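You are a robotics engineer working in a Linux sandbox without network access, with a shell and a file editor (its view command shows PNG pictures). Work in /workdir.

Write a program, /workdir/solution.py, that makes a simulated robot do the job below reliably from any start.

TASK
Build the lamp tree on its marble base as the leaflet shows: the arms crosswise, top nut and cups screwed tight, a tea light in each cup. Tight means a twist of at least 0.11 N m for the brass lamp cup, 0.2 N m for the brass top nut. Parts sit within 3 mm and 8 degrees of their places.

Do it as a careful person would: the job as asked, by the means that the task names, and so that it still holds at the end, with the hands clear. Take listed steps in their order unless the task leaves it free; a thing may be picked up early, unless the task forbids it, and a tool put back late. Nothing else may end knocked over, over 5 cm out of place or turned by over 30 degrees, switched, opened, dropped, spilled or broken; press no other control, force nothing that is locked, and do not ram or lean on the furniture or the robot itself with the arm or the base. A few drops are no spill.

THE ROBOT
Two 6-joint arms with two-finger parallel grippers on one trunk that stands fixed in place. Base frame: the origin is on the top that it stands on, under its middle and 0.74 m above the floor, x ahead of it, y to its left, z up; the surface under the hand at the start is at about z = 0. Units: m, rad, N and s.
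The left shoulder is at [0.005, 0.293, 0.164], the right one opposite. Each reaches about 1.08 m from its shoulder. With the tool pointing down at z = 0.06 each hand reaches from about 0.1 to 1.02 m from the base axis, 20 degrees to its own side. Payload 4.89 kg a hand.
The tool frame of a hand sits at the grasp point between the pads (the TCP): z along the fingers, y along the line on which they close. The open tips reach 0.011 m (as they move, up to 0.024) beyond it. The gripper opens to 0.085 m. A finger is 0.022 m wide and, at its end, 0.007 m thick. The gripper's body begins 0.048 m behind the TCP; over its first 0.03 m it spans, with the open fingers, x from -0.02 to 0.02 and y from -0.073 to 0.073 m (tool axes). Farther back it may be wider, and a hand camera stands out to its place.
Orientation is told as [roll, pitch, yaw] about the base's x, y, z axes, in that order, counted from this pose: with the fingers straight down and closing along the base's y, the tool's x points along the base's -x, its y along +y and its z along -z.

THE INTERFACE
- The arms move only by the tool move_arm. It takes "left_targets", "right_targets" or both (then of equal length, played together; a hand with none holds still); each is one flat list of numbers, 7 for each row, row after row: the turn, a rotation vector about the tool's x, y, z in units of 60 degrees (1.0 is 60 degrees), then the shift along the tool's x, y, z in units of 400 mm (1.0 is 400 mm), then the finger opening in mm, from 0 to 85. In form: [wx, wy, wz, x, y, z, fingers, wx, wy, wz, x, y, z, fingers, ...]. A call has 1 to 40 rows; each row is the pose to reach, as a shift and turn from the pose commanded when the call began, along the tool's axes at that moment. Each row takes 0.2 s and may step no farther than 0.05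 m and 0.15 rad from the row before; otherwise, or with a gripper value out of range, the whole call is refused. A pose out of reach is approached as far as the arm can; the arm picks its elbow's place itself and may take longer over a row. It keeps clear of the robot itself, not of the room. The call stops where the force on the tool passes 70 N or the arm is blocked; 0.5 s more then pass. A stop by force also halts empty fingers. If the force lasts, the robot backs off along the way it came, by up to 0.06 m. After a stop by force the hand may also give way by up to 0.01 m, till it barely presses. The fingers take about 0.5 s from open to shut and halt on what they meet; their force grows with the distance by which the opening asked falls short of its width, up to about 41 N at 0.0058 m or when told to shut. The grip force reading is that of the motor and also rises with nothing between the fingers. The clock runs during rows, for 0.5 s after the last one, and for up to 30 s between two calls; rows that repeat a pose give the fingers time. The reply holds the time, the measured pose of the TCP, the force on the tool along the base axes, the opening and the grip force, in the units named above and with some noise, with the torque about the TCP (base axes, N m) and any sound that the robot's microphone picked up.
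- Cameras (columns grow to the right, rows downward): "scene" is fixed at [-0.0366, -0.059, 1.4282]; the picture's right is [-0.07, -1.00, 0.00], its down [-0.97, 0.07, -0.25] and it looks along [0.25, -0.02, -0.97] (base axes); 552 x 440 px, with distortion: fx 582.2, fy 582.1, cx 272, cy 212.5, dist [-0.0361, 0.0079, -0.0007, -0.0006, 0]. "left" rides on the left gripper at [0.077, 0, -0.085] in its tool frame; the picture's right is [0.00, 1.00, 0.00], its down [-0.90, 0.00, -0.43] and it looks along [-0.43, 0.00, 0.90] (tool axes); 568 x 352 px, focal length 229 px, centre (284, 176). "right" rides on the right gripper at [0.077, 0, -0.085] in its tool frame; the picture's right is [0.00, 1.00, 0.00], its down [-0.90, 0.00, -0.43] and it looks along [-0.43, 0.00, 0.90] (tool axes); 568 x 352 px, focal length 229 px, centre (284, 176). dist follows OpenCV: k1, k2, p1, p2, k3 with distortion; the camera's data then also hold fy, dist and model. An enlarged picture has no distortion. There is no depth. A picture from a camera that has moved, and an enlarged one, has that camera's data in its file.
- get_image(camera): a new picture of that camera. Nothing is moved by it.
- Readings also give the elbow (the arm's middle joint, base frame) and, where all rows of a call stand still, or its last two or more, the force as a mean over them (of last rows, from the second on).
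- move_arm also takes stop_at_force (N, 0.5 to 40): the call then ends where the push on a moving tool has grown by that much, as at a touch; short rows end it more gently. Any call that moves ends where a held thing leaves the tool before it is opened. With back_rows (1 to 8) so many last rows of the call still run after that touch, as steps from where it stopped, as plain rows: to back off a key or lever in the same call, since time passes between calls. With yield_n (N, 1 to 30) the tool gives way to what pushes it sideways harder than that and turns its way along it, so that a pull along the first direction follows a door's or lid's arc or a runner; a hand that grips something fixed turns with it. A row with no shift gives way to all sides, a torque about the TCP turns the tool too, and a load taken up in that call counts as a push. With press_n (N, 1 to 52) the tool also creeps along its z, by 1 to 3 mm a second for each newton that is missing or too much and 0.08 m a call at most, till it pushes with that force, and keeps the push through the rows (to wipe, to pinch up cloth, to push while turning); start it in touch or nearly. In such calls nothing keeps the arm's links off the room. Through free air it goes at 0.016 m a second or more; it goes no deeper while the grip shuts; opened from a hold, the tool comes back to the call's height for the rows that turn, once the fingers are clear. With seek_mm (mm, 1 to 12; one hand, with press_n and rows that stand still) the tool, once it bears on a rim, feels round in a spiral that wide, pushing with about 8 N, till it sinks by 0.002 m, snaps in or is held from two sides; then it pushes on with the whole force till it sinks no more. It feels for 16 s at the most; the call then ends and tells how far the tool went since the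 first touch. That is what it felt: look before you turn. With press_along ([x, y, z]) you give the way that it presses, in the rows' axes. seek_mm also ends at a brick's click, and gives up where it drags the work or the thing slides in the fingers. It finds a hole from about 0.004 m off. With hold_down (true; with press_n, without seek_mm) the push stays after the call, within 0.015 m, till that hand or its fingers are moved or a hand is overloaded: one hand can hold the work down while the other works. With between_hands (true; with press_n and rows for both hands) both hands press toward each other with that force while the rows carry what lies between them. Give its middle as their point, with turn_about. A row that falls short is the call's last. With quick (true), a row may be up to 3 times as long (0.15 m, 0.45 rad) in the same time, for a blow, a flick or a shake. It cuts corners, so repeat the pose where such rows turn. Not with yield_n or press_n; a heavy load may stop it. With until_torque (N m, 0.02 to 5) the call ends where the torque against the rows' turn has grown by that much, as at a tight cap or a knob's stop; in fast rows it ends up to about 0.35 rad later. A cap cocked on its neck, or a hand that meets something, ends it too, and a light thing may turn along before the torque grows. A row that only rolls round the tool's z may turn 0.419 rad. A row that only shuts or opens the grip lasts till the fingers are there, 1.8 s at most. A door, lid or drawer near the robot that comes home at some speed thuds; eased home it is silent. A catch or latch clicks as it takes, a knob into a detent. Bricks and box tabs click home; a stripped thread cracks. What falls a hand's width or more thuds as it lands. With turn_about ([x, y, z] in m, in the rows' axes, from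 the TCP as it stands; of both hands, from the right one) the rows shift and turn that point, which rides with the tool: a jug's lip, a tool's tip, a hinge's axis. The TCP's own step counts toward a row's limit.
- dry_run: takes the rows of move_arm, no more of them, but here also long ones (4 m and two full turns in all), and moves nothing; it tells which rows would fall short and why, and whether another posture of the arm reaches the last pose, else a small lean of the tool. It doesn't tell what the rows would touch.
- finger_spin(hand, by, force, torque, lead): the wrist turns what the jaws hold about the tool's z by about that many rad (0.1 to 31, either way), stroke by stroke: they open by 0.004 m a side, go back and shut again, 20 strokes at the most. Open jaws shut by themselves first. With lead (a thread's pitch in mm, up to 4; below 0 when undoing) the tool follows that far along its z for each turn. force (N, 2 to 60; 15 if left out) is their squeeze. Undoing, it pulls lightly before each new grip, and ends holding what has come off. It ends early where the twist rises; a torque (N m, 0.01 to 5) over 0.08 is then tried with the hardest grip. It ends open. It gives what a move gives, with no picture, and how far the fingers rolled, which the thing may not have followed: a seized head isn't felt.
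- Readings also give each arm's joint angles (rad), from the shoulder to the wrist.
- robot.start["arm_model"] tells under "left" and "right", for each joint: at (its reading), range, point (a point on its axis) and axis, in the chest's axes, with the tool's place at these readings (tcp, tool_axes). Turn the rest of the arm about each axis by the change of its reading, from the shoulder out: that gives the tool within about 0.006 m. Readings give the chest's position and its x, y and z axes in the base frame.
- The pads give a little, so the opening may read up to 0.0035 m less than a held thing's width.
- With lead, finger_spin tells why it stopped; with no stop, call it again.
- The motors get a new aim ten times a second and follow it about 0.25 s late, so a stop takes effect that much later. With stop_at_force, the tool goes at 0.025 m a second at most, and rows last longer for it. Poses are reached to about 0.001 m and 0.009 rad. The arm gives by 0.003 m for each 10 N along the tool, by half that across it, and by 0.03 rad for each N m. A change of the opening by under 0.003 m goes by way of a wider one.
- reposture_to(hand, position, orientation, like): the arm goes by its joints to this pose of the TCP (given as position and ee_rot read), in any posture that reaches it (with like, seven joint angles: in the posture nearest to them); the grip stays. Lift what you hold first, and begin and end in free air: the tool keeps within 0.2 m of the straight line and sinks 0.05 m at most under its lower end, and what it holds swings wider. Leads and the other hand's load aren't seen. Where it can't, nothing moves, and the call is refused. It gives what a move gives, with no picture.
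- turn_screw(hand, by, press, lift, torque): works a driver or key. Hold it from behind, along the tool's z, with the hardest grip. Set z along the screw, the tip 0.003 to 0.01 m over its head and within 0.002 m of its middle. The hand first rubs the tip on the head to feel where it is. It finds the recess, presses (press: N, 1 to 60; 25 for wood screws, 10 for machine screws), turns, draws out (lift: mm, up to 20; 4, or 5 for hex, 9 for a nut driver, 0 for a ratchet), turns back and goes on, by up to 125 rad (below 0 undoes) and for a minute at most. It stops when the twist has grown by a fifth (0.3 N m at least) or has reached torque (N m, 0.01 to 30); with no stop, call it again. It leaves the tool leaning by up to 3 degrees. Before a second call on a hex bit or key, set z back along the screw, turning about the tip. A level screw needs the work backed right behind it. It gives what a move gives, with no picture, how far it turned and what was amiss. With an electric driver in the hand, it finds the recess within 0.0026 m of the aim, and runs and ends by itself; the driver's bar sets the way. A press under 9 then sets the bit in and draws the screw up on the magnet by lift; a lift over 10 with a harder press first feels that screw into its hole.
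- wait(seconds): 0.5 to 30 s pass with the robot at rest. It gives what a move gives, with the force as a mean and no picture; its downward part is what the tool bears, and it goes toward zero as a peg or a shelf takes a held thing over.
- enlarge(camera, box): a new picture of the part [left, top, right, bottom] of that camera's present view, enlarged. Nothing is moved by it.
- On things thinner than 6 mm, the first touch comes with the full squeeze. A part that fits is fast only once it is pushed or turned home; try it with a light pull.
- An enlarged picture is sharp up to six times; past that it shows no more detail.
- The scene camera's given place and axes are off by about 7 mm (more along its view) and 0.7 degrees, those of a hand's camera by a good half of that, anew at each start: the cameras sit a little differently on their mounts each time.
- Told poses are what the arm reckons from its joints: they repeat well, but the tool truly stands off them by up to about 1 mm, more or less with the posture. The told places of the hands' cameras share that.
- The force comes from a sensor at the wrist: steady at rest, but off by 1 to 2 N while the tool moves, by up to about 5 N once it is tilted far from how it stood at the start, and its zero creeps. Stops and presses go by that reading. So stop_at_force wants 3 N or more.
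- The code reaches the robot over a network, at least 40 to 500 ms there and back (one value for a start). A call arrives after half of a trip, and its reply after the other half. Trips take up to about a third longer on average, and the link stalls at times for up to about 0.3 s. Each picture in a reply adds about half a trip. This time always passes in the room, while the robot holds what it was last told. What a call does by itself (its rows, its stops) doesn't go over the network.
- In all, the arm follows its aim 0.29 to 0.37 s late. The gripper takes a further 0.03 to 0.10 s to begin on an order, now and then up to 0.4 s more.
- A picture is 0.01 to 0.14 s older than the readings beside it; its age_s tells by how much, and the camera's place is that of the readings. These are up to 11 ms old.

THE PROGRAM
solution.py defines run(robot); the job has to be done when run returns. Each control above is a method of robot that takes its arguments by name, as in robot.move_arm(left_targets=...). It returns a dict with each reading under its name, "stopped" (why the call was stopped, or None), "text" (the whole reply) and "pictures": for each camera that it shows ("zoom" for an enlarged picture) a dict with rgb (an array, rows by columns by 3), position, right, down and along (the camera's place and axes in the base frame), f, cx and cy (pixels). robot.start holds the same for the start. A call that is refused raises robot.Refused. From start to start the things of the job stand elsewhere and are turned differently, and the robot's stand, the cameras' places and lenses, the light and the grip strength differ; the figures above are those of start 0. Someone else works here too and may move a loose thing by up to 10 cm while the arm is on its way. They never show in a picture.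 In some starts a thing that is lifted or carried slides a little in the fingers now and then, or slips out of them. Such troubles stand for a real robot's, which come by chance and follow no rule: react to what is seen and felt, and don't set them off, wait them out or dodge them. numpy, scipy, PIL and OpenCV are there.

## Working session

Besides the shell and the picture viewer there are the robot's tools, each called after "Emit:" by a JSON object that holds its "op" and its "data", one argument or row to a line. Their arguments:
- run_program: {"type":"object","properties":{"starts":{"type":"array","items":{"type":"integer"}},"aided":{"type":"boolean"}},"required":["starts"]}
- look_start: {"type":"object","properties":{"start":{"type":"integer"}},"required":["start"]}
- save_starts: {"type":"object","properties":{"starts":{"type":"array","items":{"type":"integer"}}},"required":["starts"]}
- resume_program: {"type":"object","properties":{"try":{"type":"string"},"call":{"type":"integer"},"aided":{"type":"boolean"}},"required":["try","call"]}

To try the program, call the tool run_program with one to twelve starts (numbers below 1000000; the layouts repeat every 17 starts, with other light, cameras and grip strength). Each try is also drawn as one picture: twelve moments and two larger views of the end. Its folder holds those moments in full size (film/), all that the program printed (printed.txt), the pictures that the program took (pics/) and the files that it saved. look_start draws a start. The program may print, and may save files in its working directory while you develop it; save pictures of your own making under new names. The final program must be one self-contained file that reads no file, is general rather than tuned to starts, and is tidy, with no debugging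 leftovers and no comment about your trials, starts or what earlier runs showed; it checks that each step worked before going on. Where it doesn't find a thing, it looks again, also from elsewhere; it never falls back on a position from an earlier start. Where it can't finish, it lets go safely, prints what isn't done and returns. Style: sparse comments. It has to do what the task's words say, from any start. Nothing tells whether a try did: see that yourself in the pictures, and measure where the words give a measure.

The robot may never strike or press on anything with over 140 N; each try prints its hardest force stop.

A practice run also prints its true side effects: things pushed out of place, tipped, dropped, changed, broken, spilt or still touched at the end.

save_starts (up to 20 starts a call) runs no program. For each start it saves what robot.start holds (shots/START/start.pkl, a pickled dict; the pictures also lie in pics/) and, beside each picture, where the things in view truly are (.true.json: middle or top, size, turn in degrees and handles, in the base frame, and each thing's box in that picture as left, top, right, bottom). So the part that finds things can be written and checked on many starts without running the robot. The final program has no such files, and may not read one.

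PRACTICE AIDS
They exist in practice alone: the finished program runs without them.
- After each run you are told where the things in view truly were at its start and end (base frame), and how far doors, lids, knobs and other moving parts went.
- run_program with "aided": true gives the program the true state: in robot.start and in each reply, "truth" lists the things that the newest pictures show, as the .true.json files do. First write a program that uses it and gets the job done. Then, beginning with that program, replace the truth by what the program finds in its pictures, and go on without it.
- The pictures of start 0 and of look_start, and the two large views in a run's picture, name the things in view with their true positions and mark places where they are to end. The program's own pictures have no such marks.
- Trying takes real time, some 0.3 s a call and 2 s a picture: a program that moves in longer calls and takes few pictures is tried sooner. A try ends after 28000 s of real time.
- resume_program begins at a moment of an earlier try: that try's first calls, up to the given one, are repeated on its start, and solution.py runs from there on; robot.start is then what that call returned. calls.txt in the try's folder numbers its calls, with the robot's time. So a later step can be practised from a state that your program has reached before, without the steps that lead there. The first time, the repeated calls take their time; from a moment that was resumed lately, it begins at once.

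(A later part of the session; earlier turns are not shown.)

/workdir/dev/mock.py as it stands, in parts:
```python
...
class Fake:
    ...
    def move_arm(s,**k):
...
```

Emit:
{"op": "resume_program", "data": {
  "try": "028_start43",
  "call": 386,
  "aided": true
}}

```text
start 43: the program ran to its end; ended at 689 s after 57 calls; force stops 0; side effects: none; picture: runs/029_start43/film.png
truly, at the start (base frame, m): marble lamp base middle [0.22, -0.019, 0.084], turned 172.0 degrees; red bead middle [0.204, 0.16, 0.02], turned -179.0 degrees; long lamp arm middle [0.476, 0.252, 0.012], turned -94.0 degrees; tea light middle [0.377, -0.306, 0.009], turned 173.0 degrees; tea light middle [0.483, -0.194, 0.009], turned -167.0 degrees; green bead middle [0.184, 0.373, 0.028], turned -123.0 degrees; short lamp arm middle [0.353, 0.15, 0.012], turned 179.0 degrees; tea light middle [0.161, -0.242, 0.009], turned 8.0 degrees; tea light middle [0.27, -0.139, 0.009], turned 65.0 degrees; brass lamp cup middle [0.343, -0.07, 0.012], turned -67.0 degrees; brass lamp cup middle [0.431, -0.103, 0.012], turned 85.0 degrees; brass lamp cup middle [0.471, -0.001, 0.012], turned 92.0 degrees; brass lamp cup middle [0.357, -0.214, 0.012], turned 106.0 degrees; brass top nut middle [0.119, 0.09, 0.023], turned -156.0 degrees; lamp tree leaflet middle [0.635, 0.0, 0.133], turned -90.0 degrees
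truly, at the end (base frame, m): marble lamp base middle [0.22, -0.019, 0.084], turned 172.0 degrees; red bead middle [0.22, -0.019, 0.052], turned 177.0 degrees; long lamp arm middle [0.22, -0.019, 0.083], turned -10.0 degrees; tea light middle [0.377, -0.306, 0.009], turned 173.0 degrees; tea light middle [0.483, -0.194, 0.009], turned -167.0 degrees; green bead middle [0.219, -0.019, 0.114], turned -127.0 degrees; short lamp arm middle [0.22, -0.019, 0.153], turned -103.0 degrees; tea light middle [0.161, -0.242, 0.009], turned 8.0 degrees; tea light middle [0.27, -0.139, 0.009], turned 65.0 degrees; brass lamp cup middle [0.343, -0.07, 0.012], turned -67.0 degrees; brass lamp cup middle [0.431, -0.103, 0.012], turned 85.0 degrees; brass lamp cup middle [0.471, -0.001, 0.012], turned 92.0 degrees; brass lamp cup middle [0.357, -0.214, 0.012], turned 106.0 degrees; brass top nut middle [0.22, -0.019, 0.18], turned 61.0 degrees; lamp tree leaflet middle [0.635, 0.0, 0.133], turned -90.0 degrees
truly, parts that move: painted swivel lid turns from 0 (shut) to 135 (open) degrees: 130 at the start, 130 to 130 on the way, 130 at the end
, 0.084], 172.0), (' nut', [0.22, -0.019, 0.18], 69.0)] roll 1.499 z 0.1839 w 0.0268 g 20.2
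  T 0.070 10 [('base', [0.22, -0.019, 0.084], 172.0), (' nut', [0.22, -0.019, 0.18], 68.0)] roll 1.466 z 0.1839 w 0.0268 g 20.0
  T 0.110 11 [('base', [0.22, -0.019, 0.084], 172.0), (' nut', [0.22, -0.019, 0.18], 67.0)] roll 1.435 z 0.1839 w 0.0268 g 19.7
  T 0.090 12 [('base', [0.22, -0.019, 0.084], 172.0), (' nut', [0.22, -0.019, 0.18], 67.0)] roll 1.398 z 0.1839 w 0.0268 g 19.7
  T 0.120 13 [('base', [0.22, -0.019, 0.084], 172.0), (' nut', [0.22, -0.019, 0.18], 66.0)] roll 1.365 z 0.1839 w 0.0268 g 20.1
  T 0.120 14 [('base', [0.22, -0.019, 0.084], 172.0), (' nut', [0.22, -0.019, 0.18], 66.0)] roll 1.325 z 0.1839 w 0.0268 g 20.0
  T 0.120 15 [('base', [0.22, -0.019, 0.084], 172.0), (' nut', [0.22, -0.019, 0.18], 66.0)] roll 1.292 z 0.1838 w 0.0268 g 19.6
]
left_mean force: [-0.71, -0.61, 0.08]
left_ft_torque: [0.08, -0.09, -0.01]
left_grip_width: 0.0412
left_grasp_force: 0.0
left_joint angles: [0.929, -0.021, 0.0, 2.021, 2.0, 1.567, -1.15]
left_elbow: [0.0491, 0.4229, 0.5891]
right_position: [0.3299, -0.3201, 0.5507]
right_ee_rot: [0.0, 0.0, 0.003]
right_ft_force: [0.9, 0.9, 0.0]
right_mean force: [0.78, 0.79, -0.03]
right_ft_torque: [-0.14, 0.13, 0.0]
right_grip_width: 0.0852
right_grasp_force: 0.0
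right_joint angles: [-0.129, -0.384, 0.0, 1.312, 0.929, 1.571, -0.133]
right_elbow: [-0.0971, -0.3931, 0.5581]
chest position: [0.0, -0.0001, 0.1638]
chest axes: [[1.0, 0.0, 0.0], [0.0, 1.0, 0.0], [0.0, 0.0, 1.0]]
fingers rolled: 3.002
strokes: 2
spin [('base', [0.22, -0.019, 0.084], 172.0), (' nut', [0.22, -0.019, 0.18], 62.0)] roll -1.15 z 0.1836 w 0.0412 g 0.0
eft_mean force: [0.32, -0.83, 0.59]
left_ft_torque: [0.08, 0.05, 0.01]
left_grip_width: 0.0412
left_grasp_force: 0.0
left_joint angles: [0.927, -0.023, 0.0, 2.021, 1.997, 1.567, -2.061]
left_elbow: [0.0491, 0.4229, 0.5891]
right_position: [0.3299, -0.3201, 0.5507]
right_ee_rot: [0.0, 0.0, 0.003]
right_ft_force: [-0.3, 0.8, -0.1]
right_mean force: [0.02, 0.8, -0.06]
right_ft_torque: [-0.11, -0.05, 0.01]
right_grip_width: 0.0852
right_grasp_force: 0.0
right_joint angles: [-0.129, -0.384, 0.0, 1.312, 0.929, 1.571, -0.133]
right_elbow: [-0.0971, -0.3931, 0.5581]
chest position: [0.0, -0.0001, 0.1638]
chest axes: [[1.0, 0.0, 0.0], [0.0, 1.0, 0.0], [0.0, 0.0, 1.0]]
fingers rolled: 3.002
strokes: 2
spin [('base', [0.22, -0.019, 0.084], 172.0), (' nut', [0.22, -0.019, 0.18], 61.0)] roll -2.061 z 0.184 w 0.0412 g 0.0
```

```bash
cd /workdir && grep -v "^left_\|^right_\|^chest" runs/029_start43/printed.txt | cut -c1-200; grep -n "T brass" runs/028_start43/trace.txt | tail -3
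```

```text
start [('base', [0.22, -0.019, 0.084], 172.0), (' nut', [0.22, -0.019, 0.18], 77.0)] roll 1.845 z 0.1839 w 0.0364 g 0.2
t0 -0.01
  T 0.060 0 [('base', [0.22, -0.019, 0.084], 172.0), (' nut', [0.22, -0.019, 0.18], 76.0)] roll 1.815 z 0.1839 w 0.0268 g 20.3
  T 0.050 1 [('base', [0.22, -0.019, 0.084], 172.0), (' nut', [0.22, -0.019, 0.18], 76.0)] roll 1.78 z 0.1839 w 0.0268 g 20.3
  T 0.040 2 [('base', [0.22, -0.019, 0.084], 172.0), (' nut', [0.22, -0.019, 0.18], 76.0)] roll 1.742 z 0.1839 w 0.0268 g 19.9
  T 0.010 3 [('base', [0.22, -0.019, 0.084], 172.0), (' nut', [0.22, -0.019, 0.18], 76.0)] roll 1.712 z 0.1839 w 0.0268 g 19.9
  T 0.010 4 [('base', [0.22, -0.019, 0.084], 172.0), (' nut', [0.22, -0.019, 0.18], 76.0)] roll 1.676 z 0.1839 w 0.0264 g 20.2
  T 0.020 5 [('base', [0.22, -0.019, 0.084], 172.0), (' nut', [0.22, -0.019, 0.18], 75.0)] roll 1.641 z 0.1839 w 0.0264 g 19.7
  T 0.010 6 [('base', [0.22, -0.019, 0.084], 172.0), (' nut', [0.22, -0.019, 0.18], 73.0)] roll 1.607 z 0.1839 w 0.0264 g 20.1
  T 0.040 7 [('base', [0.22, -0.019, 0.084], 172.0), (' nut', [0.22, -0.019, 0.18], 72.0)] roll 1.573 z 0.1839 w 0.0264 g 19.4
  T 0.060 8 [('base', [0.22, -0.019, 0.084], 172.0), (' nut', [0.22, -0.019, 0.18], 70.0)] roll 1.539 z 0.1839 w 0.0264 g 19.6
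  T 0.070 9 [('base', [0.22, -0.019, 0.084], 172.0), (' nut', [0.22, -0.019, 0.18], 69.0)] roll 1.499 z 0.1839 w 0.0268 g 20.2
  T 0.070 10 [('base', [0.22, -0.019, 0.084], 172.0), (' nut', [0.22, -0.019, 0.18], 68.0)] roll 1.466 z 0.1839 w 0.0268 g 20.0
  T 0.110 11 [('base', [0.22, -0.019, 0.084], 172.0), (' nut', [0.22, -0.019, 0.18], 67.0)] roll 1.435 z 0.1839 w 0.0268 g 19.7
  T 0.090 12 [('base', [0.22, -0.019, 0.084], 172.0), (' nut', [0.22, -0.019, 0.18], 67.0)] roll 1.398 z 0.1839 w 0.0268 g 19.7
  T 0.120 13 [('base', [0.22, -0.019, 0.084], 172.0), (' nut', [0.22, -0.019, 0.18], 66.0)] roll 1.365 z 0.1839 w 0.0268 g 20.1
  T 0.120 14 [('base', [0.22, -0.019, 0.084], 172.0), (' nut', [0.22, -0.019, 0.18], 66.0)] roll 1.325 z 0.1839 w 0.0268 g 20.0
  T 0.120 15 [('base', [0.22, -0.019, 0.084], 172.0), (' nut', [0.22, -0.019, 0.18], 66.0)] roll 1.292 z 0.1838 w 0.0268 g 19.6
]
fingers rolled: 3.002
strokes: 2
spin [('base', [0.22, -0.019, 0.084], 172.0), (' nut', [0.22, -0.019, 0.18], 62.0)] roll -1.15 z 0.1836 w 0.0412 g 0.0
eft_mean force: [0.32, -0.83, 0.59]
fingers rolled: 3.002
strokes: 2
spin [('base', [0.22, -0.019, 0.084], 172.0), (' nut', [0.22, -0.019, 0.18], 61.0)] roll -2.061 z 0.184 w 0.0412 g 0.0
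248:[ 584.8 c370 p82]       T brass top nut [0.22, -0.019, 0.18] 0 -137.0
252:[ 601.9 c381 p84]       T brass top nut [0.22, -0.019, 0.18] 0 77.0
254:[ 601.9 c381 p84]       T brass top nut [0.22, -0.019, 0.18] 0 77.0
```

```bash
cd /workdir && cat > dev/xh.py <<'EOF'
import numpy as np
np.set_printoptions(precision=3,suppress=True,linewidth=220)
H='left'
class X: r=None; robot=None
def mv(rows,**o):
    X.r=X.robot.move_arm(**{H+'_targets':[float(v) for r in rows for v in (*np.divide(r[:3],np.pi/3),*np.divide(r[3:6],0.4),r[6])]},**o)
    if X.r['stopped']: print('   stopped:',X.r['stopped'][:90])
    return X.r
def rd(k): return np.array(X.r[H+'_'+k])
def wait(s=0.5): X.r=X.robot.wait(seconds=s)
def tq(n=6):
    v=[]
    for _ in range(n): wait(); v.append(rd('ft_torque')[2])
    return np.mean(v)
def truth(tag):
    T=X.robot.get_image(camera=H).get('truth',[])
    print(tag,[(t['name'][-4:],t['centre'],t['yaw']) for t in T if t['name'] in('brass top nut','marble lamp base')],'roll',rd('joint angles')[6],'z',rd('position')[2],'w',rd('grip_width'),'g',rd('grasp_force'),'F',rd('ft_force'),'t',X.r['clock'])
def roll(a,w,step=0.4,**o): return mv([(0,0,x,0,0,0,w) for x in np.linspace(0,a,int(np.ceil(abs(a)/step))+1)[1:]],**o)
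def grip(w): mv([(0,0,0,0,0,0,w)])
def run(robot):
    X.robot=robot; X.r=robot.start; main()
EOF
cat > dev/x2.py <<'EOF'
def stroke(tag,a,step,**o):
    r0=rd('joint angles')[6]
    grip(0); roll(a,0,step,**o); grip(36); roll(rd('joint angles')[6]-r0,36); truth(tag)
def main():
    truth('start')
    for i in range(3): stroke('slow',1.6,0.04)
    for i in range(3): stroke('mid',4.0,0.14)
    for i in range(3): stroke('fast',4.0,0.41)
    for i in range(3):
        try: stroke('quick',4.0,1.2,quick=True)
        except X.robot.Refused as e: print(e); stroke('quick',4.0,0.445,quick=True)
    for i in range(2):
        X.r=X.robot.finger_spin(hand=H,by=3.0,force=60,torque=0.35,lead=1.25); truth('spin')
EOF
cat dev/xh.py dev/x2.py > solution.py
```

```text
(no output)
```

Emit:
{"op": "resume_program", "data": {
  "try": "028_start43",
  "call": 386,
  "aided": true
}}

```text
start 43: the program ran to its end; ended at 771 s after 71 calls; force stops 0; side effects: none; picture: runs/030_start43/film.png
truly, at the start (base frame, m): marble lamp base middle [0.22, -0.019, 0.084], turned 172.0 degrees; red bead middle [0.204, 0.16, 0.02], turned -179.0 degrees; long lamp arm middle [0.476, 0.252, 0.012], turned -94.0 degrees; tea light middle [0.377, -0.306, 0.009], turned 173.0 degrees; tea light middle [0.483, -0.194, 0.009], turned -167.0 degrees; green bead middle [0.184, 0.373, 0.028], turned -123.0 degrees; short lamp arm middle [0.353, 0.15, 0.012], turned 179.0 degrees; tea light middle [0.161, -0.242, 0.009], turned 8.0 degrees; tea light middle [0.27, -0.139, 0.009], turned 65.0 degrees; brass lamp cup middle [0.343, -0.07, 0.012], turned -67.0 degrees; brass lamp cup middle [0.431, -0.103, 0.012], turned 85.0 degrees; brass lamp cup middle [0.471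, -0.001, 0.012], turned 92.0 degrees; brass lamp cup middle [0.357, -0.214, 0.012], turned 106.0 degrees; brass top nut middle [0.119, 0.09, 0.023], turned -156.0 degrees; lamp tree leaflet middle [0.635, 0.0, 0.133], turned -90.0 degrees
truly, at the end (base frame, m): marble lamp base middle [0.22, -0.019, 0.084], turned 162.0 degrees; red bead middle [0.22, -0.019, 0.052], turned 168.0 degrees; long lamp arm middle [0.22, -0.019, 0.083], turned -20.0 degrees; tea light middle [0.377, -0.306, 0.009], turned 173.0 degrees; tea light middle [0.483, -0.194, 0.009], turned -167.0 degrees; green bead middle [0.22, -0.018, 0.114], turned -136.0 degrees; short lamp arm middle [0.22, -0.019, 0.153], turned -112.0 degrees; tea light middle [0.161, -0.242, 0.009], turned 8.0 degrees; tea light middle [0.27, -0.139, 0.009], turned 65.0 degrees; brass lamp cup middle [0.343, -0.07, 0.012], turned -67.0 degrees; brass lamp cup middle [0.431, -0.103, 0.012], turned 85.0 degrees; brass lamp cup middle [0.471, -0.001, 0.012], turned 92.0 degrees; brass lamp cup middle [0.357, -0.214, 0.012], turned 106.0 degrees; brass top nut middle [0.22, -0.019, 0.18], turned 45.0 degrees; lamp tree leaflet middle [0.635, 0.0, 0.133], turned -90.0 degrees
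start [('base', [0.22, -0.019, 0.084], 172.0), (' nut', [0.22, -0.019, 0.18], 77.0)] roll 1.845 z 0.1839 w 0.0364 g 0.2 F [-1.1  0.   1.9] t 609.2
slow [('base', [0.22, -0.019, 0.084], 172.0), (' nut', [0.22, -0.019, 0.18], 65.0)] roll 1.848 z 0.1844 w 0.0364 g 0.1 F [-0.8 -0.6  1.1] t 622.2
slow [('base', [0.22, -0.019, 0.084], 172.0), (' nut', [0.22, -0.019, 0.18], 63.0)] roll 1.848 z 0.1843 w 0.036 g 0.0 F [ 0.1 -0.3  0.7] t 635.5
slow [('base', [0.22, -0.019, 0.084], 172.0), (' nut', [0.22, -0.019, 0.18], 62.0)] roll 1.85 z 0.184 w 0.036 g 0.0 F [-0.1 -0.3  0.9] t 648.5
mid [('base', [0.22, -0.019, 0.084], 172.0), (' nut', [0.22, -0.019, 0.18], 61.0)] roll 1.852 z 0.1837 w 0.036 g 0.2 F [0.  0.2 0.2] t 660.8
mid [('base', [0.22, -0.019, 0.084], 172.0), (' nut', [0.22, -0.019, 0.18], 61.0)] roll 1.857 z 0.1845 w 0.036 g 0.1 F [0.3 0.4 0.5] t 672.8
mid [('base', [0.22, -0.019, 0.084], 172.0), (' nut', [0.22, -0.019, 0.18], 60.0)] roll 1.859 z 0.1842 w 0.036 g 0.1 F [-0.8 -0.7  0.7] t 685.1
fast [('base', [0.22, -0.019, 0.084], 171.0), (' nut', [0.22, -0.019, 0.18], 58.0)] roll 1.868 z 0.1842 w 0.036 g 0.1 F [-0.7 -0.8 -0.2] t 693.5
fast [('base', [0.22, -0.018, 0.084], 170.0), (' nut', [0.22, -0.018, 0.18], 56.0)] roll 1.881 z 0.1841 w 0.0364 g 0.0 F [-0.2 -0.5  0. ] t 702.4
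fast [('base', [0.22, -0.019, 0.084], 167.0), (' nut', [0.22, -0.019, 0.18], 53.0)] roll 1.89 z 0.1839 w 0.0364 g 0.0 F [-0.4  0.   0.2] t 710.8
row 1 steps farther than a row can; nothing moved
quick [('base', [0.22, -0.019, 0.084], 166.0), (' nut', [0.22, -0.019, 0.18], 50.0)] roll 1.894 z 0.1843 w 0.0364 g 0.1 F [-1.   0.4  1. ] t 720.3
row 1 steps farther than a row can; nothing moved
quick [('base', [0.22, -0.019, 0.084], 164.0), (' nut', [0.22, -0.019, 0.18], 48.0)] roll 1.892 z 0.1842 w 0.0364 g 0.0 F [-0.3 -0.9  0.5] t 729.6
row 1 steps farther than a row can; nothing moved
quick [('base', [0.22, -0.019, 0.084], 163.0), (' nut', [0.22, -0.019, 0.18], 46.0)] roll 1.887 z 0.1837 w 0.036 g 0.1 F [-0.4  0.1  0. ] t 739.6
spin [('base', [0.22, -0.019, 0.084], 162.0), (' nut', [0.22, -0.019, 0.18], 45.0)] roll -1.115 z 0.1839 w 0.0404 g 0.1 F [-0.1 -0.7  1.1] t 750.0
spin [('base', [0.22, -0.019, 0.084], 162.0), (' nut', [0.22, -0.019, 0.18], 45.0)] roll -2.019 z 0.1839 w 0.0412 g 0.1 F [-0.4 -0.1 -0.3] t 770.6
```

```bash
cd /workdir; cut -c1-220 runs/030_start43/printed.txt
```

```text
start [('base', [0.22, -0.019, 0.084], 172.0), (' nut', [0.22, -0.019, 0.18], 77.0)] roll 1.845 z 0.1839 w 0.0364 g 0.2 F [-1.1  0.   1.9] t 609.2
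slow [('base', [0.22, -0.019, 0.084], 172.0), (' nut', [0.22, -0.019, 0.18], 65.0)] roll 1.848 z 0.1844 w 0.0364 g 0.1 F [-0.8 -0.6  1.1] t 622.2
slow [('base', [0.22, -0.019, 0.084], 172.0), (' nut', [0.22, -0.019, 0.18], 63.0)] roll 1.848 z 0.1843 w 0.036 g 0.0 F [ 0.1 -0.3  0.7] t 635.5
slow [('base', [0.22, -0.019, 0.084], 172.0), (' nut', [0.22, -0.019, 0.18], 62.0)] roll 1.85 z 0.184 w 0.036 g 0.0 F [-0.1 -0.3  0.9] t 648.5
mid [('base', [0.22, -0.019, 0.084], 172.0), (' nut', [0.22, -0.019, 0.18], 61.0)] roll 1.852 z 0.1837 w 0.036 g 0.2 F [0.  0.2 0.2] t 660.8
mid [('base', [0.22, -0.019, 0.084], 172.0), (' nut', [0.22, -0.019, 0.18], 61.0)] roll 1.857 z 0.1845 w 0.036 g 0.1 F [0.3 0.4 0.5] t 672.8
mid [('base', [0.22, -0.019, 0.084], 172.0), (' nut', [0.22, -0.019, 0.18], 60.0)] roll 1.859 z 0.1842 w 0.036 g 0.1 F [-0.8 -0.7  0.7] t 685.1
fast [('base', [0.22, -0.019, 0.084], 171.0), (' nut', [0.22, -0.019, 0.18], 58.0)] roll 1.868 z 0.1842 w 0.036 g 0.1 F [-0.7 -0.8 -0.2] t 693.5
fast [('base', [0.22, -0.018, 0.084], 170.0), (' nut', [0.22, -0.018, 0.18], 56.0)] roll 1.881 z 0.1841 w 0.0364 g 0.0 F [-0.2 -0.5  0. ] t 702.4
fast [('base', [0.22, -0.019, 0.084], 167.0), (' nut', [0.22, -0.019, 0.18], 53.0)] roll 1.89 z 0.1839 w 0.0364 g 0.0 F [-0.4  0.   0.2] t 710.8
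row 1 steps farther than a row can; nothing moved
quick [('base', [0.22, -0.019, 0.084], 166.0), (' nut', [0.22, -0.019, 0.18], 50.0)] roll 1.894 z 0.1843 w 0.0364 g 0.1 F [-1.   0.4  1. ] t 720.3
row 1 steps farther than a row can; nothing moved
quick [('base', [0.22, -0.019, 0.084], 164.0), (' nut', [0.22, -0.019, 0.18], 48.0)] roll 1.892 z 0.1842 w 0.0364 g 0.0 F [-0.3 -0.9  0.5] t 729.6
row 1 steps farther than a row can; nothing moved
quick [('base', [0.22, -0.019, 0.084], 163.0), (' nut', [0.22, -0.019, 0.18], 46.0)] roll 1.887 z 0.1837 w 0.036 g 0.1 F [-0.4  0.1  0. ] t 739.6
spin [('base', [0.22, -0.019, 0.084], 162.0), (' nut', [0.22, -0.019, 0.18], 45.0)] roll -1.115 z 0.1839 w 0.0404 g 0.1 F [-0.1 -0.7  1.1] t 750.0
spin [('base', [0.22, -0.019, 0.084], 162.0), (' nut', [0.22, -0.019, 0.18], 45.0)] roll -2.019 z 0.1839 w 0.0412 g 0.1 F [-0.4 -0.1 -0.3] t 770.6
```

```bash
cd /workdir && grep -h "tighten top nut" runs/02[236]_*/trace.txt | cut -c24-330 | sort -k6 -n | awk '{print}' | head -30; echo; grep -h "tighten cup" runs/023_start{20,23,30}/trace.txt | cut -c24-330 | head -14
```

```text
hten top nut True grip 20.6 F [ 0.4  0.3 -0.1] [0.19, 0.19, 0.14, 0.11, 0.09, 0.21, 0.21, 0.17, 0.11, 0.06, 0.18, 0.22, 0.17, 0.16, 0.13, 0.04, 0.19, 0.24, 0.2, 0.14, 0.1, 0.11, 0.23, 0.18, 0.15, 0.14]
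hten top nut False grip 20.9 F [0.  0.1 0.3] [0.05, 0.12, 0.16, 0.18, 0.2, 0.16, 0.15, 0.08, 0.12, 0.25, 0.18, 0.19, 0.14, 0.09, 0.08, 0.23, 0.19, 0.15, 0.14, 0.04, 0.14, 0.22, 0.17, 0.14, 0.13, 0.07, 0.16, 0.24, 0.19, 0.17, 0.1, 0.11, 0.23, 0.24, 0.2, 0.15, 0.11, 0.11, 0.18, 0.22, 0.16, 0.14, 0.05, 0.16, 
hten top nut True grip 21.9 F [-0.7 -0.4  0. ] [0.22, 0.27, 0.22, 0.17, 0.14, 0.11, 0.17, 0.26, 0.21, 0.15, 0.12, 0.19, 0.28, 0.24, 0.2, 0.15, 0.09, 0.12, 0.25, 0.22, 0.18, 0.13, 0.07, 0.23, 0.28, 0.24, 0.17, 0.15, 0.09, 0.23, 0.29, 0.21, 0.19, 0.13, 0.14, 0.26, 0.26, 0.22, 0.17, 0.11, 0.15, 0.26, 0.24, 0.
hten top nut False grip 22.7 F [-0.1 -0.2  0. ] [0.17, 0.15, 0.1, 0.06, 0.16, 0.18, 0.22, 0.17, 0.14, 0.13, 0.04, 0.18, 0.23, 0.16, 0.16, 0.12, 0.07, 0.16, 0.24, 0.17, 0.15, 0.1, 0.1, 0.21, 0.23, 0.16, 0.12, 0.11, 0.09, 0.23, 0.21, 0.16, 0.14, 0.05, 0.14, 0.25, 0.18, 0.16, 0.12, 0.03, 0.15, 0.26, 0.19, 0.1
hten top nut True grip 23.0 F [0.1 0.1 0.2] [0.06, 0.19, 0.24, 0.21, 0.16, 0.12, 0.06, 0.18, 0.24, 0.18, 0.16, 0.1, 0.14, 0.22, 0.22, 0.18, 0.11, 0.06, 0.11, 0.27]
hten top nut True grip 23.4 F [ 0.6 -0.3  0.2] [0.12, 0.15, 0.19, 0.24, 0.2, 0.17, 0.13, 0.05, 0.21, 0.23, 0.22, 0.18, 0.14, 0.08, 0.14, 0.27, 0.22, 0.15, 0.14, 0.06, 0.24, 0.27, 0.2, 0.18, 0.14, 0.07, 0.21, 0.27, 0.21, 0.16, 0.11, 0.15, 0.27, 0.23, 0.19, 0.14, 0.08, 0.12, 0.25, 0.23, 0.19, 0.13, 0.09, 0.2
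ghten top nut False grip 23.7 F [-0.3  0.7  0.1] [0.11, 0.02, 0.14, 0.22, 0.19, 0.14, 0.09, 0.03, 0.15, 0.23, 0.16, 0.13, 0.08, 0.1, 0.2, 0.2, 0.17, 0.1, 0.05, 0.07, 0.23, 0.18, 0.15, 0.11, 0.06, 0.2, 0.21, 0.18, 0.12, 0.08, 0.04, 0.19, 0.2, 0.17, 0.1, 0.04, 0.08, 0.22, 0.18, 0.14, 0.09, 0.02, 0.09, 0.23, 
ghten top nut False grip 23.9 F [-0.3  0.4  0.2] [0.15, 0.2, 0.18, 0.1, 0.11, 0.04, 0.11, 0.22, 0.19, 0.12, 0.09, 0.03, 0.18, 0.18, 0.18, 0.14, 0.08, 0.03, 0.15, 0.21, 0.17, 0.12, 0.08, 0.12, 0.21, 0.19, 0.16, 0.12, 0.04, 0.08, 0.23, 0.18, 0.14, 0.09, 0.03, 0.18, 0.23, 0.18, 0.14, 0.1, 0.03, 0.17, 0.24, 0.
ghten top nut True grip 24.1 F [-0.6  0.6  0.3] [0.16, 0.11, 0.01, 0.19, 0.22, 0.18, 0.13, 0.1, 0.03, 0.14, 0.23, 0.15, 0.12, 0.09, 0.13, 0.24, 0.2, 0.15, 0.12, 0.04, 0.09, 0.25, 0.18, 0.14, 0.1, 0.06, 0.21, 0.23]
hten top nut False grip 24.9 F [-0.4  0.   0.3] [0.05, 0.1, 0.14, 0.15, 0.21, 0.24, 0.19, 0.19, 0.14, 0.08, 0.19, 0.28, 0.21, 0.17, 0.14, 0.08, 0.14, 0.27, 0.19, 0.17, 0.13, 0.09, 0.21, 0.27, 0.21, 0.16, 0.13, 0.08, 0.19, 0.21, 0.2, 0.13, 0.04, 0.19, 0.26, 0.22, 0.17, 0.15, 0.04, 0.12, 0.27, 0.21, 0.2, 0.1
hten top nut True grip 25.1 F [-0.2 -0.6  0. ] [0.16, 0.31, 0.25]
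hten top nut True grip 28.7 F [ 0.5 -1.4 -0.3] [0.12, 0.15, 0.14, 0.1, 0.18, 0.19, 0.29, 0.31, 0.25, 0.2, 0.16, 0.16, 0.27, 0.27, 0.22, 0.22, 0.16, 0.09, 0.28, 0.28, 0.25, 0.2, 0.09, 0.22, 0.36, 0.29, 0.23, 0.2, 0.11, 0.17, 0.27, 0.26, 0.24, 0.18, 0.08, 0.27, 0.32, 0.23, 0.21, 0.17, 0.07, 0.23, 0.3, 0.24, 
hten top nut True grip 32.3 F [-0.3 -0.4  0.4] [0.1, 0.16, 0.25, 0.29, 0.38, 0.28, 0.24, 0.22, 0.14, 0.18, 0.3, 0.32, 0.27, 0.21, 0.14, 0.28, 0.4, 0.29, 0.28, 0.22, 0.11, 0.21, 0.36, 0.31, 0.25, 0.21, 0.21, 0.31, 0.38]
ghten top nut True grip 32.8 F [2.1 3.5 0.4] [0.15, 0.2, 0.26, 0.27, 0.37, 0.29, 0.27, 0.2, 0.12, 0.17, 0.28, 0.33, 0.27, 0.22, 0.08, 0.26, 0.37, 0.34, 0.25, 0.22, 0.09, 0.19, 0.32, 0.32, 0.27, 0.19, 0.12, 0.3, 0.38]
hten top nut True grip 33.1 F [0.2 0.8 0.2] [0.14, 0.15, 0.05, 0.15, 0.21, 0.24, 0.26, 0.24, 0.21, 0.15, 0.07, 0.2, 0.33, 0.26, 0.22, 0.16, 0.14, 0.28, 0.29, 0.28, 0.21, 0.16, 0.1, 0.24, 0.32, 0.24, 0.15, 0.06, 0.21, 0.33, 0.28, 0.25, 0.18, 0.07, 0.16, 0.27, 0.28, 0.22, 0.16, 0.13, 0.28, 0.33, 0.28]
ghten top nut True grip 33.2 F [0.2 0.3 1.7] [0.16, 0.19, 0.19, 0.12, 0.24, 0.29, 0.37, 0.31, 0.25, 0.22, 0.12, 0.19, 0.31, 0.3, 0.26, 0.2, 0.09, 0.26, 0.35, 0.32, 0.27, 0.21, 0.11, 0.18, 0.35, 0.32, 0.24, 0.2, 0.17]
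hten top nut True grip 33.2 F [ 0.  -0.2 -0.2] [0.14, 0.21, 0.23, 0.22, 0.16, 0.05, 0.21, 0.29, 0.15, 0.25, 0.19, 0.13, 0.1, 0.23, 0.28, 0.22, 0.17, 0.11, 0.19, 0.3, 0.29, 0.24, 0.17, 0.08, 0.14, 0.29, 0.26, 0.22, 0.16, 0.09, 0.26, 0.36, 0.26, 0.21, 0.14, 0.08, 0.2, 0.32, 0.25, 0.18, 0.14, 0.16, 0.31]
hten top nut True grip 34.8 F [-1.3 -0.1 -0.4] [0.13, 0.18, 0.18, 0.25, 0.31, 0.34, 0.32, 0.28, 0.22, 0.1, 0.19, 0.28, 0.32, 0.27, 0.2, 0.13, 0.27, 0.39, 0.32, 0.27, 0.2, 0.11, 0.22, 0.3, 0.19, 0.26, 0.19, 0.17, 0.33]
hten top nut True grip 35.8 F [-0.5 -0.6 -0.7] [0.13, 0.2, 0.23, 0.27, 0.32, 0.32, 0.26, 0.2, 0.13, 0.13, 0.26, 0.3, 0.26, 0.19, 0.12, 0.23, 0.36, 0.23, 0.27, 0.2, 0.07, 0.16, 0.31, 0.31, 0.24, 0.17, -0.04, 0.27, 0.37]
hten top nut True grip 36.9 F [ 3.   0.6 -0.2] [0.13, 0.19, 0.3, 0.38, 0.29, 0.25, 0.11, 0.29, 0.36, 0.48, 0.38, 0.32, 0.23, 0.16, 0.32, 0.39, 0.32, 0.27, 0.22, 0.27, 0.4, 0.38]
hten top nut True grip 38.8 F [0.3 0.3 0.1] [0.15, 0.19, 0.21, 0.24, 0.38, 0.4, 0.43, 0.42, 0.35, 0.31, 0.18, 0.27, 0.38, 0.42, 0.38, 0.3, 0.19, 0.35, 0.46, 0.46]
ghten top nut True grip 40.5 F [-0.7  0.7  0.4] [0.11, 0.22, 0.23, 0.25, 0.35, 0.37, 0.46, 0.4, 0.36, 0.32, 0.25, 0.26, 0.36, 0.47, 0.38, 0.33, 0.25, 0.35, 0.35, 0.48, 0.41]
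hten top nut True grip 41.4 F [-0.7 -1.   1.4] [0.15, 0.19, 0.23, 0.34, 0.44, 0.42, 0.36, 0.3, 0.18, 0.29, 0.41, 0.41, 0.38, 0.3, 0.22, 0.39, 0.49]
hten top nut True grip 44.5 F [-0.7 -0.9 -0.3] [0.14, 0.16, 0.21, 0.28, 0.32, 0.39, 0.44, 0.38, 0.31, 0.22, 0.29, 0.42, 0.5, 0.41, 0.3, 0.23, 0.18, 0.32, 0.45, 0.23, 0.3, 0.21, 0.33, 0.47, 0.47, 0.38, 0.28, 0.14, 0.22]
hten top nut True grip 45.1 F [-0.5  1.7  4.8] [0.11, 0.14, 0.25, 0.29, 0.32, 0.47, 0.36, 0.33, 0.24, 0.2, 0.36, 0.48, 0.2, 0.34, 0.25, 0.14, 0.28, 0.44, 0.4, 0.33, 0.24, 0.23, 0.23, 0.48]

hten cup True grip 20.5 F [1.2 2.1 0.1] [0.19, 0.17, 0.17, 0.18, 0.18, 0.29, 0.26, 0.25, 0.25, 0.2, 0.16, 0.12, 0.14, 0.2, 0.33]
hten cup True grip 21.1 F [-1.2 -0.8 -0.3] [0.18, 0.2, 0.21, 0.22, 0.22, 0.21, 0.19, 0.2, 0.3, 0.27]
hten cup True grip 20.2 F [-2.9 -3.2 -0.4] [0.18, 0.17, 0.19, 0.18, 0.21, 0.21, 0.2, 0.2, 0.19, 0.19, 0.2, 0.24, 0.16, 0.16, 0.15, 0.18, 0.36]
hten cup True grip 20.9 F [-2.3 -0.1  0.5] [0.17, 0.18, 0.19, 0.2, 0.21, 0.18, 0.19, 0.2, 0.19, 0.21, 0.3, 0.25]
hten cup True grip 19.6 F [ 2.9 -1.4  0.5] [0.13, 0.15, 0.16, 0.16, 0.16, 0.2, 0.2, 0.18, 0.18, 0.14, 0.11, 0.12, 0.13, 0.19, 0.18, 0.18, 0.2, 0.19, 0.27, 0.29]
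hten cup True grip 20.8 F [-0.1 -1.4  0.2] [0.12, 0.16, 0.15, 0.17, 0.16, 0.17, 0.19, 0.19, 0.18, 0.22, 0.07, 0.19, 0.19, 0.19, 0.2, 0.19, 0.24, 0.29]
hten cup True grip 19.8 F [-0.3 -1.1  0.4] [0.11, 0.1, 0.1, 0.13, 0.12, 0.13, 0.14, 0.15, 0.15, 0.16, 0.15, 0.15, 0.14, 0.15, 0.15, 0.16, 0.23, 0.3, 0.32]
hten cup True grip 23.0 F [-3.5  2.2 -0.2] [0.18, 0.18, 0.19, 0.2, 0.2, 0.18, 0.21, 0.19, 0.2, 0.2, 0.21, 0.5]
hten cup True grip 21.1 F [ 1.2 -3.7  0.7] [0.19, 0.19, 0.18, 0.18, 0.17, 0.24, 0.22, 0.21, 0.19, 0.18, 0.16, 0.08, 0.09, 0.08, 0.22, 0.26]
hten cup True grip 22.5 F [ 2.7 -3.9 -0.1] [0.15, 0.16, 0.07, 0.06, 0.16, 0.17, 0.18, 0.19, 0.19, 0.19, 0.2, 0.18, 0.19, 0.2, 0.28]
```

```bash
cd /workdir && grep -n -B4 "tighten top nut" runs/023_start32/trace.txt | cut -c1-260; grep -n "fasten.*nut" runs/023_start32/trace.txt
```

```text
248-[ 651.3 c344 p67]   stroke 4.71 went 4.71 grip 12.7 F [0.9 0.2 3.6] T 0.03 False
249-[ 673.5 c353 p67]   stroke 4.71 went 4.71 grip 13.2 F [ 1.2 -3.4  0.4] T 0.02 False
250-[ 687.5 c362 p67]    mv left 34 {'until_torque': 0.12} [0.2636, 0.0917, 0.1842] [0.004, 0.002, -1.185] F [0.2, 0.3, 0.6] T [0.05, 0.06, -0.11] w 0.0265 13.5 | stopped in row 18 (left hand): the torque grew by the amount asked; the commanded pose is now the
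251-[ 692.2 c362 p67]   stroke 4.71 went 2.37 grip 13.5 F [0.2 0.3 0.6] T -0.11 True
252:[ 746.4 c400 p67]   tighten top nut True grip 45.1 F [-0.5  1.7  4.8] [0.11, 0.14, 0.25, 0.29, 0.32, 0.47, 0.36, 0.33, 0.24, 0.2, 0.36, 0.48, 0.2, 0.34, 0.25, 0.14, 0.28, 0.44, 0.4, 0.33, 0.24, 0.23, 0.23, 0.48]
242:[ 524.8 c299 p67] fasten left top nut@[0.2639 0.0913 0.157 ]
```

```bash
cd /workdir && cat > dev/x3.py <<'EOF'
def main():
    truth('start'); grip(36); t0=tq(12); print('t0',t0); grip(0)
    for i in range(34):
        roll(0.035,0); truth('T %.3f'%(tq(5)-t0))
    grip(36); roll(-1.2,36); t0=tq(12); grip(0)
    for i in range(24):
        roll(-0.035,0); truth('T %.3f'%(tq(5)-t0))
EOF
cat dev/xh.py dev/x3.py > solution.py
```

```text
(no output)
```

Emit:
{"op": "resume_program", "data": {
  "try": "023_start32",
  "call": 362,
  "aided": true
}}

```text
start 32: the program ran to its end; ended at 1282 s after 436 calls; force stops 0; side effects: lamp finial is still touched; picture: runs/031_start32/film.png
truly, at the start (base frame, m): marble lamp base middle [0.264, 0.091, 0.084], turned -70.0 degrees; red bead middle [0.117, 0.196, 0.02], turned -72.0 degrees; long lamp arm middle [0.442, 0.318, 0.012], turned 92.0 degrees; tea light middle [0.563, -0.347, 0.009], turned 78.0 degrees; tea light middle [0.487, -0.188, 0.009], turned 75.0 degrees; green bead middle [0.323, 0.38, 0.028], turned 106.0 degrees; short lamp arm middle [0.322, 0.305, 0.012], turned 167.0 degrees; tea light middle [0.26, -0.1, 0.009], turned 156.0 degrees; tea light middle [0.354, -0.147, 0.009], turned 155.0 degrees; brass lamp cup middle [0.327, -0.295, 0.012], turned 50.0 degrees; brass lamp cup middle [0.2, -0.321, 0.012], turned 129.0 degrees; brass lamp cup middle [0.348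, -0.042, 0.012], turned -71.0 degrees; brass lamp cup middle [0.377, -0.218, 0.012], turned -107.0 degrees; brass top nut middle [0.387, 0.218, 0.023], turned 178.0 degrees; lamp tree leaflet middle [0.635, 0.0, 0.133], turned -90.0 degrees
truly, at the end (base frame, m): marble lamp base middle [0.266, 0.09, 0.084], turned -70.0 degrees; red bead middle [0.266, 0.089, 0.052], turned -71.0 degrees; long lamp arm middle [0.265, 0.09, 0.083], turned 112.0 degrees; tea light middle [0.563, -0.347, 0.009], turned 78.0 degrees; tea light middle [0.487, -0.188, 0.009], turned 75.0 degrees; green bead middle [0.265, 0.09, 0.114], turned 109.0 degrees; short lamp arm middle [0.266, 0.09, 0.153], turned -156.0 degrees; tea light middle [0.26, -0.1, 0.009], turned 156.0 degrees; tea light middle [0.354, -0.147, 0.009], turned 155.0 degrees; brass lamp cup middle [0.327, -0.295, 0.012], turned 50.0 degrees; brass lamp cup middle [0.2, -0.321, 0.012], turned 129.0 degrees; brass lamp cup middle [0.348, -0.042, 0.012], turned -71.0 degrees; brass lamp cup middle [0.377, -0.218, 0.012], turned -107.0 degrees; brass top nut middle [0.266, 0.09, 0.18], turned 151.0 degrees; lamp tree leaflet middle [0.635, 0.0, 0.133], turned -90.0 degrees; red pot middle [0.323, 0.455, 0.009], turned -90.0 degrees
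truly, parts that move: painted swivel lid turns from 0 (shut) to 135 (open) degrees: 130 at the start, 130 to 130 on the way, 130 at the end
0.265, 0.09, 0.18], 130.0)] roll -0.234 z 0.1839 w 0.0267 g 44.6 F [0.9 0.6 1. ] t 1132.2
T -0.040 [('base', [0.265, 0.09, 0.084], -70.0), (' nut', [0.265, 0.09, 0.18], 131.0)] roll -0.199 z 0.1842 w 0.0267 g 44.5 F [ 0.6 -1.   1.1] t 1141.6
T -0.036 [('base', [0.265, 0.09, 0.084], -70.0), (' nut', [0.265, 0.09, 0.18], 132.0)] roll -0.164 z 0.1845 w 0.0267 g 44.8 F [0.6 0.  1. ] t 1150.8
T 0.036 [('base', [0.265, 0.09, 0.084], -70.0), (' nut', [0.265, 0.09, 0.18], 132.0)] roll -0.129 z 0.1848 w 0.0267 g 44.7 F [0.6 0.7 1.4] t 1160.0
T 0.020 [('base', [0.265, 0.09, 0.084], -70.0), (' nut', [0.265, 0.09, 0.18], 133.0)] roll -0.093 z 0.1847 w 0.0267 g 44.9 F [-3.  -1.2  1. ] t 1169.1
T 0.068 [('base', [0.265, 0.09, 0.084], -70.0), (' nut', [0.265, 0.09, 0.18], 133.0)] roll -0.056 z 0.1846 w 0.0267 g 45.1 F [-2.7 -0.5  1.3] t 1178.5
T -0.036 [('base', [0.265, 0.09, 0.084], -70.0), (' nut', [0.265, 0.09, 0.18], 133.0)] roll -0.023 z 0.1846 w 0.0267 g 45.1 F [-3.4 -3.1  0.8] t 1187.8
T 0.002 [('base', [0.265, 0.09, 0.084], -70.0), (' nut', [0.265, 0.09, 0.18], 134.0)] roll 0.014 z 0.1846 w 0.0265 g 44.6 F [-2.2 -0.5  1.1] t 1197.1
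T -0.032 [('base', [0.265, 0.09, 0.084], -70.0), (' nut', [0.265, 0.09, 0.18], 135.0)] roll 0.049 z 0.1846 w 0.0265 g 44.9 F [-2.5  0.   1.9] t 1206.6
T -0.056 [('base', [0.265, 0.09, 0.084], -70.0), (' nut', [0.265, 0.09, 0.18], 137.0)] roll 0.082 z 0.1846 w 0.0265 g 44.7 F [ 0.9 -3.   0.8] t 1215.9
T 0.012 [('base', [0.266, 0.09, 0.084], -70.0), (' nut', [0.266, 0.09, 0.18], 139.0)] roll 0.119 z 0.1846 w 0.0265 g 45.3 F [ 1.2 -4.7  0.5] t 1225.2
T -0.004 [('base', [0.266, 0.09, 0.084], -70.0), (' nut', [0.266, 0.09, 0.18], 141.0)] roll 0.152 z 0.1846 w 0.0265 g 44.6 F [ 1.4 -4.   1. ] t 1234.6
T -0.004 [('base', [0.266, 0.09, 0.084], -70.0), (' nut', [0.266, 0.09, 0.18], 143.0)] roll 0.187 z 0.1846 w 0.0265 g 44.1 F [ 0.3 -4.1  1.2] t 1243.8
T -0.080 [('base', [0.266, 0.09, 0.084], -70.0), (' nut', [0.266, 0.09, 0.18], 145.0)] roll 0.223 z 0.1846 w 0.0265 g 45.0 F [ 1.4 -4.7  0.9] t 1253.2
T -0.048 [('base', [0.266, 0.09, 0.084], -70.0), (' nut', [0.266, 0.09, 0.18], 147.0)] roll 0.26 z 0.1846 w 0.0265 g 45.0 F [ 0.4 -4.4  1.3] t 1262.5
T -0.042 [('base', [0.266, 0.09, 0.084], -70.0), (' nut', [0.266, 0.09, 0.18], 149.0)] roll 0.295 z 0.1847 w 0.0265 g 44.6 F [ 0.9 -3.2  0.7] t 1272.1
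T -0.038 [('base', [0.266, 0.09, 0.084], -70.0), (' nut', [0.266, 0.09, 0.18], 151.0)] roll 0.333 z 0.1846 w 0.0265 g 44.7 F [ 1.7 -3.6  1.5] t 1281.4
```

```bash
cd /workdir; sed -e "s/\[('base', \[[^]]*\],//" -e "s/(' nut', \[[^]]*\],//" runs/031_start32/printed.txt | cut -c1-120
```

```text
start  -70.0),  146.0)] roll -0.522 z 0.1842 w 0.0265 g 13.7 F [0.2 0.3 0.6] t 692.2
t0 -0.006666666666666667
T 0.031  -70.0),  144.0)] roll -0.553 z 0.1842 w 0.0265 g 44.7 F [0.1 0.9 1.4] t 722.2
T -0.067  -70.0),  143.0)] roll -0.59 z 0.1841 w 0.0265 g 44.8 F [-0.6 -0.1  0.7] t 731.7
T -0.023  -70.0),  141.0)] roll -0.628 z 0.1841 w 0.0265 g 44.8 F [-0.7  1.5  3. ] t 741.0
T 0.081  -70.0),  139.0)] roll -0.663 z 0.1841 w 0.0265 g 44.8 F [0.8 0.4 0.3] t 750.4
T -0.015  -70.0),  137.0)] roll -0.698 z 0.184 w 0.0265 g 44.9 F [-1.5  1.1  2.2] t 759.7
T -0.013  -70.0),  135.0)] roll -0.733 z 0.1839 w 0.0265 g 44.8 F [-0.2  0.1  0.7] t 769.0
T -0.019  -70.0),  133.0)] roll -0.77 z 0.1839 w 0.0265 g 44.6 F [ 0.3 -0.2  0. ] t 778.3
T 0.089  -70.0),  132.0)] roll -0.799 z 0.1838 w 0.0265 g 45.1 F [ 1.  -0.2  0.6] t 787.6
T 0.087  -70.0),  131.0)] roll -0.833 z 0.1837 w 0.0267 g 44.7 F [0.2 0.8 1.2] t 796.9
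T 0.063  -70.0),  129.0)] roll -0.869 z 0.1837 w 0.0267 g 44.7 F [-0.4  0.7  0.7] t 806.4
T 0.125  -70.0),  128.0)] roll -0.901 z 0.1839 w 0.0267 g 44.5 F [-1.9  1.2  0.4] t 816.6
T 0.195  -71.0),  127.0)] roll -0.937 z 0.1841 w 0.0267 g 44.9 F [ 1.3 -0.9  0.9] t 825.9
T 0.097  -71.0),  126.0)] roll -0.97 z 0.1843 w 0.0267 g 44.5 F [ 1.6 -1.4  0.4] t 835.3
T 0.145  -71.0),  125.0)] roll -1.012 z 0.1845 w 0.0267 g 44.5 F [ 0.7 -0.5  0.5] t 844.5
T 0.059  -71.0),  125.0)] roll -1.045 z 0.1847 w 0.0267 g 44.9 F [-2.1  1.3  0.9] t 853.9
T 0.101  -71.0),  124.0)] roll -1.08 z 0.1849 w 0.0267 g 45.1 F [ 2.1 -1.   0.4] t 863.2
T 0.071  -71.0),  124.0)] roll -1.114 z 0.1847 w 0.0267 g 44.8 F [-1.   1.7  2.2] t 873.4
T -0.025  -71.0),  124.0)] roll -1.148 z 0.1846 w 0.0267 g 44.5 F [-1.   2.   2.9] t 882.8
T -0.019  -71.0),  124.0)] roll -1.185 z 0.1845 w 0.0267 g 44.7 F [0.6 0.2 0.3] t 892.0
T -0.017  -71.0),  124.0)] roll -1.223 z 0.1844 w 0.0267 g 44.9 F [0.4 0.5 1.4] t 901.2
T 0.021  -71.0),  124.0)] roll -1.26 z 0.1844 w 0.0265 g 45.3 F [ 2.3 -1.   0.2] t 910.6
T 0.077  -71.0),  123.0)] roll -1.29 z 0.1842 w 0.0265 g 44.7 F [-0.9  1.9  2.5] t 920.2
T 0.101  -71.0),  123.0)] roll -1.323 z 0.1841 w 0.0265 g 45.3 F [0.8 0.4 1.3] t 929.4
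T 0.165  -71.0),  122.0)] roll -1.358 z 0.184 w 0.0265 g 44.6 F [-1.8  1.8  4.5] t 938.8
T 0.181  -71.0),  121.0)] roll -1.393 z 0.1838 w 0.0267 g 44.5 F [0.1 0.1 0.5] t 948.1
T 0.209  -71.0),  121.0)] roll -1.428 z 0.1837 w 0.0267 g 45.3 F [ 2.6 -1.8  1.1] t 957.4
T 0.183  -71.0),  120.0)] roll -1.464 z 0.1836 w 0.0267 g 44.5 F [ 2.1 -1.1  1.1] t 966.9
T 0.153  -71.0),  120.0)] roll -1.499 z 0.1837 w 0.0267 g 44.6 F [ 2.  -1.9  0.6] t 976.3
T 0.117  -72.0),  119.0)] roll -1.536 z 0.1838 w 0.0267 g 44.8 F [-0.8  1.2  0.6] t 985.7
T 0.105  -72.0),  119.0)] roll -1.569 z 0.1836 w 0.0267 g 44.4 F [-0.2  0.8  0.8] t 995.0
T 0.065  -72.0),  118.0)] roll -1.609 z 0.1838 w 0.0267 g 45.2 F [-0.7  1.4  0.5] t 1005.1
T 0.027  -72.0),  118.0)] roll -1.644 z 0.184 w 0.0267 g 44.8 F [-0.3  1.9  0.8] t 1014.7
T 0.015  -72.0),  118.0)] roll -1.679 z 0.1843 w 0.0267 g 44.9 F [1.  0.3 0.9] t 1023.9
T -0.047  -72.0),  119.0)] roll -1.717 z 0.1845 w 0.0267 g 44.8 F [ 2.4 -1.   0.8] t 1033.3
T 0.038  -71.0),  121.0)] roll -0.482 z 0.1842 w 0.0267 g 44.5 F [-1.3 -3.4  0.9] t 1065.7
T -0.034  -71.0),  122.0)] roll -0.45 z 0.1841 w 0.0267 g 44.9 F [-2.7 -3.1  0.7] t 1075.0
T -0.016  -71.0),  123.0)] roll -0.407 z 0.184 w 0.0267 g 44.2 F [-2.7 -0.1  1.7] t 1084.4
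T -0.040  -71.0),  125.0)] roll -0.375 z 0.1837 w 0.0267 g 45.0 F [-1.8 -3.5  0.7] t 1093.7
T 0.002  -71.0),  126.0)] roll -0.342 z 0.1836 w 0.0267 g 44.7 F [-2.4 -1.3  0.9] t 1103.0
T 0.044  -70.0),  128.0)] roll -0.309 z 0.1837 w 0.0267 g 44.9 F [ 1.1 -4.7  1.1] t 1112.4
T -0.076  -70.0),  129.0)] roll -0.271 z 0.1836 w 0.0267 g 44.8 F [ 0.2 -4.1  0.8] t 1121.8
T 0.058  -70.0),  130.0)] roll -0.234 z 0.1839 w 0.0267 g 44.6 F [0.9 0.6 1. ] t 1132.2
T -0.040  -70.0),  131.0)] roll -0.199 z 0.1842 w 0.0267 g 44.5 F [ 0.6 -1.   1.1] t 1141.6
T -0.036  -70.0),  132.0)] roll -0.164 z 0.1845 w 0.0267 g 44.8 F [0.6 0.  1. ] t 1150.8
T 0.036  -70.0),  132.0)] roll -0.129 z 0.1848 w 0.0267 g 44.7 F [0.6 0.7 1.4] t 1160.0
T 0.020  -70.0),  133.0)] roll -0.093 z 0.1847 w 0.0267 g 44.9 F [-3.  -1.2  1. ] t 1169.1
T 0.068  -70.0),  133.0)] roll -0.056 z 0.1846 w 0.0267 g 45.1 F [-2.7 -0.5  1.3] t 1178.5
T -0.036  -70.0),  133.0)] roll -0.023 z 0.1846 w 0.0267 g 45.1 F [-3.4 -3.1  0.8] t 1187.8
T 0.002  -70.0),  134.0)] roll 0.014 z 0.1846 w 0.0265 g 44.6 F [-2.2 -0.5  1.1] t 1197.1
T -0.032  -70.0),  135.0)] roll 0.049 z 0.1846 w 0.0265 g 44.9 F [-2.5  0.   1.9] t 1206.6
T -0.056  -70.0),  137.0)] roll 0.082 z 0.1846 w 0.0265 g 44.7 F [ 0.9 -3.   0.8] t 1215.9
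T 0.012  -70.0),  139.0)] roll 0.119 z 0.1846 w 0.0265 g 45.3 F [ 1.2 -4.7  0.5] t 1225.2
T -0.004  -70.0),  141.0)] roll 0.152 z 0.1846 w 0.0265 g 44.6 F [ 1.4 -4.   1. ] t 1234.6
T -0.004  -70.0),  143.0)] roll 0.187 z 0.1846 w 0.0265 g 44.1 F [ 0.3 -4.1  1.2] t 1243.8
T -0.080  -70.0),  145.0)] roll 0.223 z 0.1846 w 0.0265 g 45.0 F [ 1.4 -4.7  0.9] t 1253.2
T -0.048  -70.0),  147.0)] roll 0.26 z 0.1846 w 0.0265 g 45.0 F [ 0.4 -4.4  1.3] t 1262.5
T -0.042  -70.0),  149.0)] roll 0.295 z 0.1847 w 0.0265 g 44.6 F [ 0.9 -3.2  0.7] t 1272.1
T -0.038  -70.0),  151.0)] roll 0.333 z 0.1846 w 0.0265 g 44.7 F [ 1.7 -3.6  1.5] t 1281.4
```

```bash
cd /workdir && cat > dev/x4.py <<'EOF'
def main():
    truth('start'); grip(36); t0=tq(6); print('t0',t0); grip(0)
    for i in range(22):
        roll(0.07,0); truth('T %.3f'%(rd('ft_torque')[2]-t0))
    for i in range(8):
        roll(0.07,0); t=rd('ft_torque')[2]-t0
        if t>0.36: break
    v=[t]
    for i in range(8): wait(); v.append(rd('ft_torque')[2]-t0)
    print(np.array(v)); truth('relaxed')
    grip(36); roll(-1.8,36); truth('open'); grip(0); truth('shut')
    for i in range(12):
        roll(-0.07,0); truth('T %.3f'%(rd('ft_torque')[2]-t0))
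    grip(36)
EOF
cat dev/xh.py dev/x4.py > solution.py
```

```text
(no output)
```

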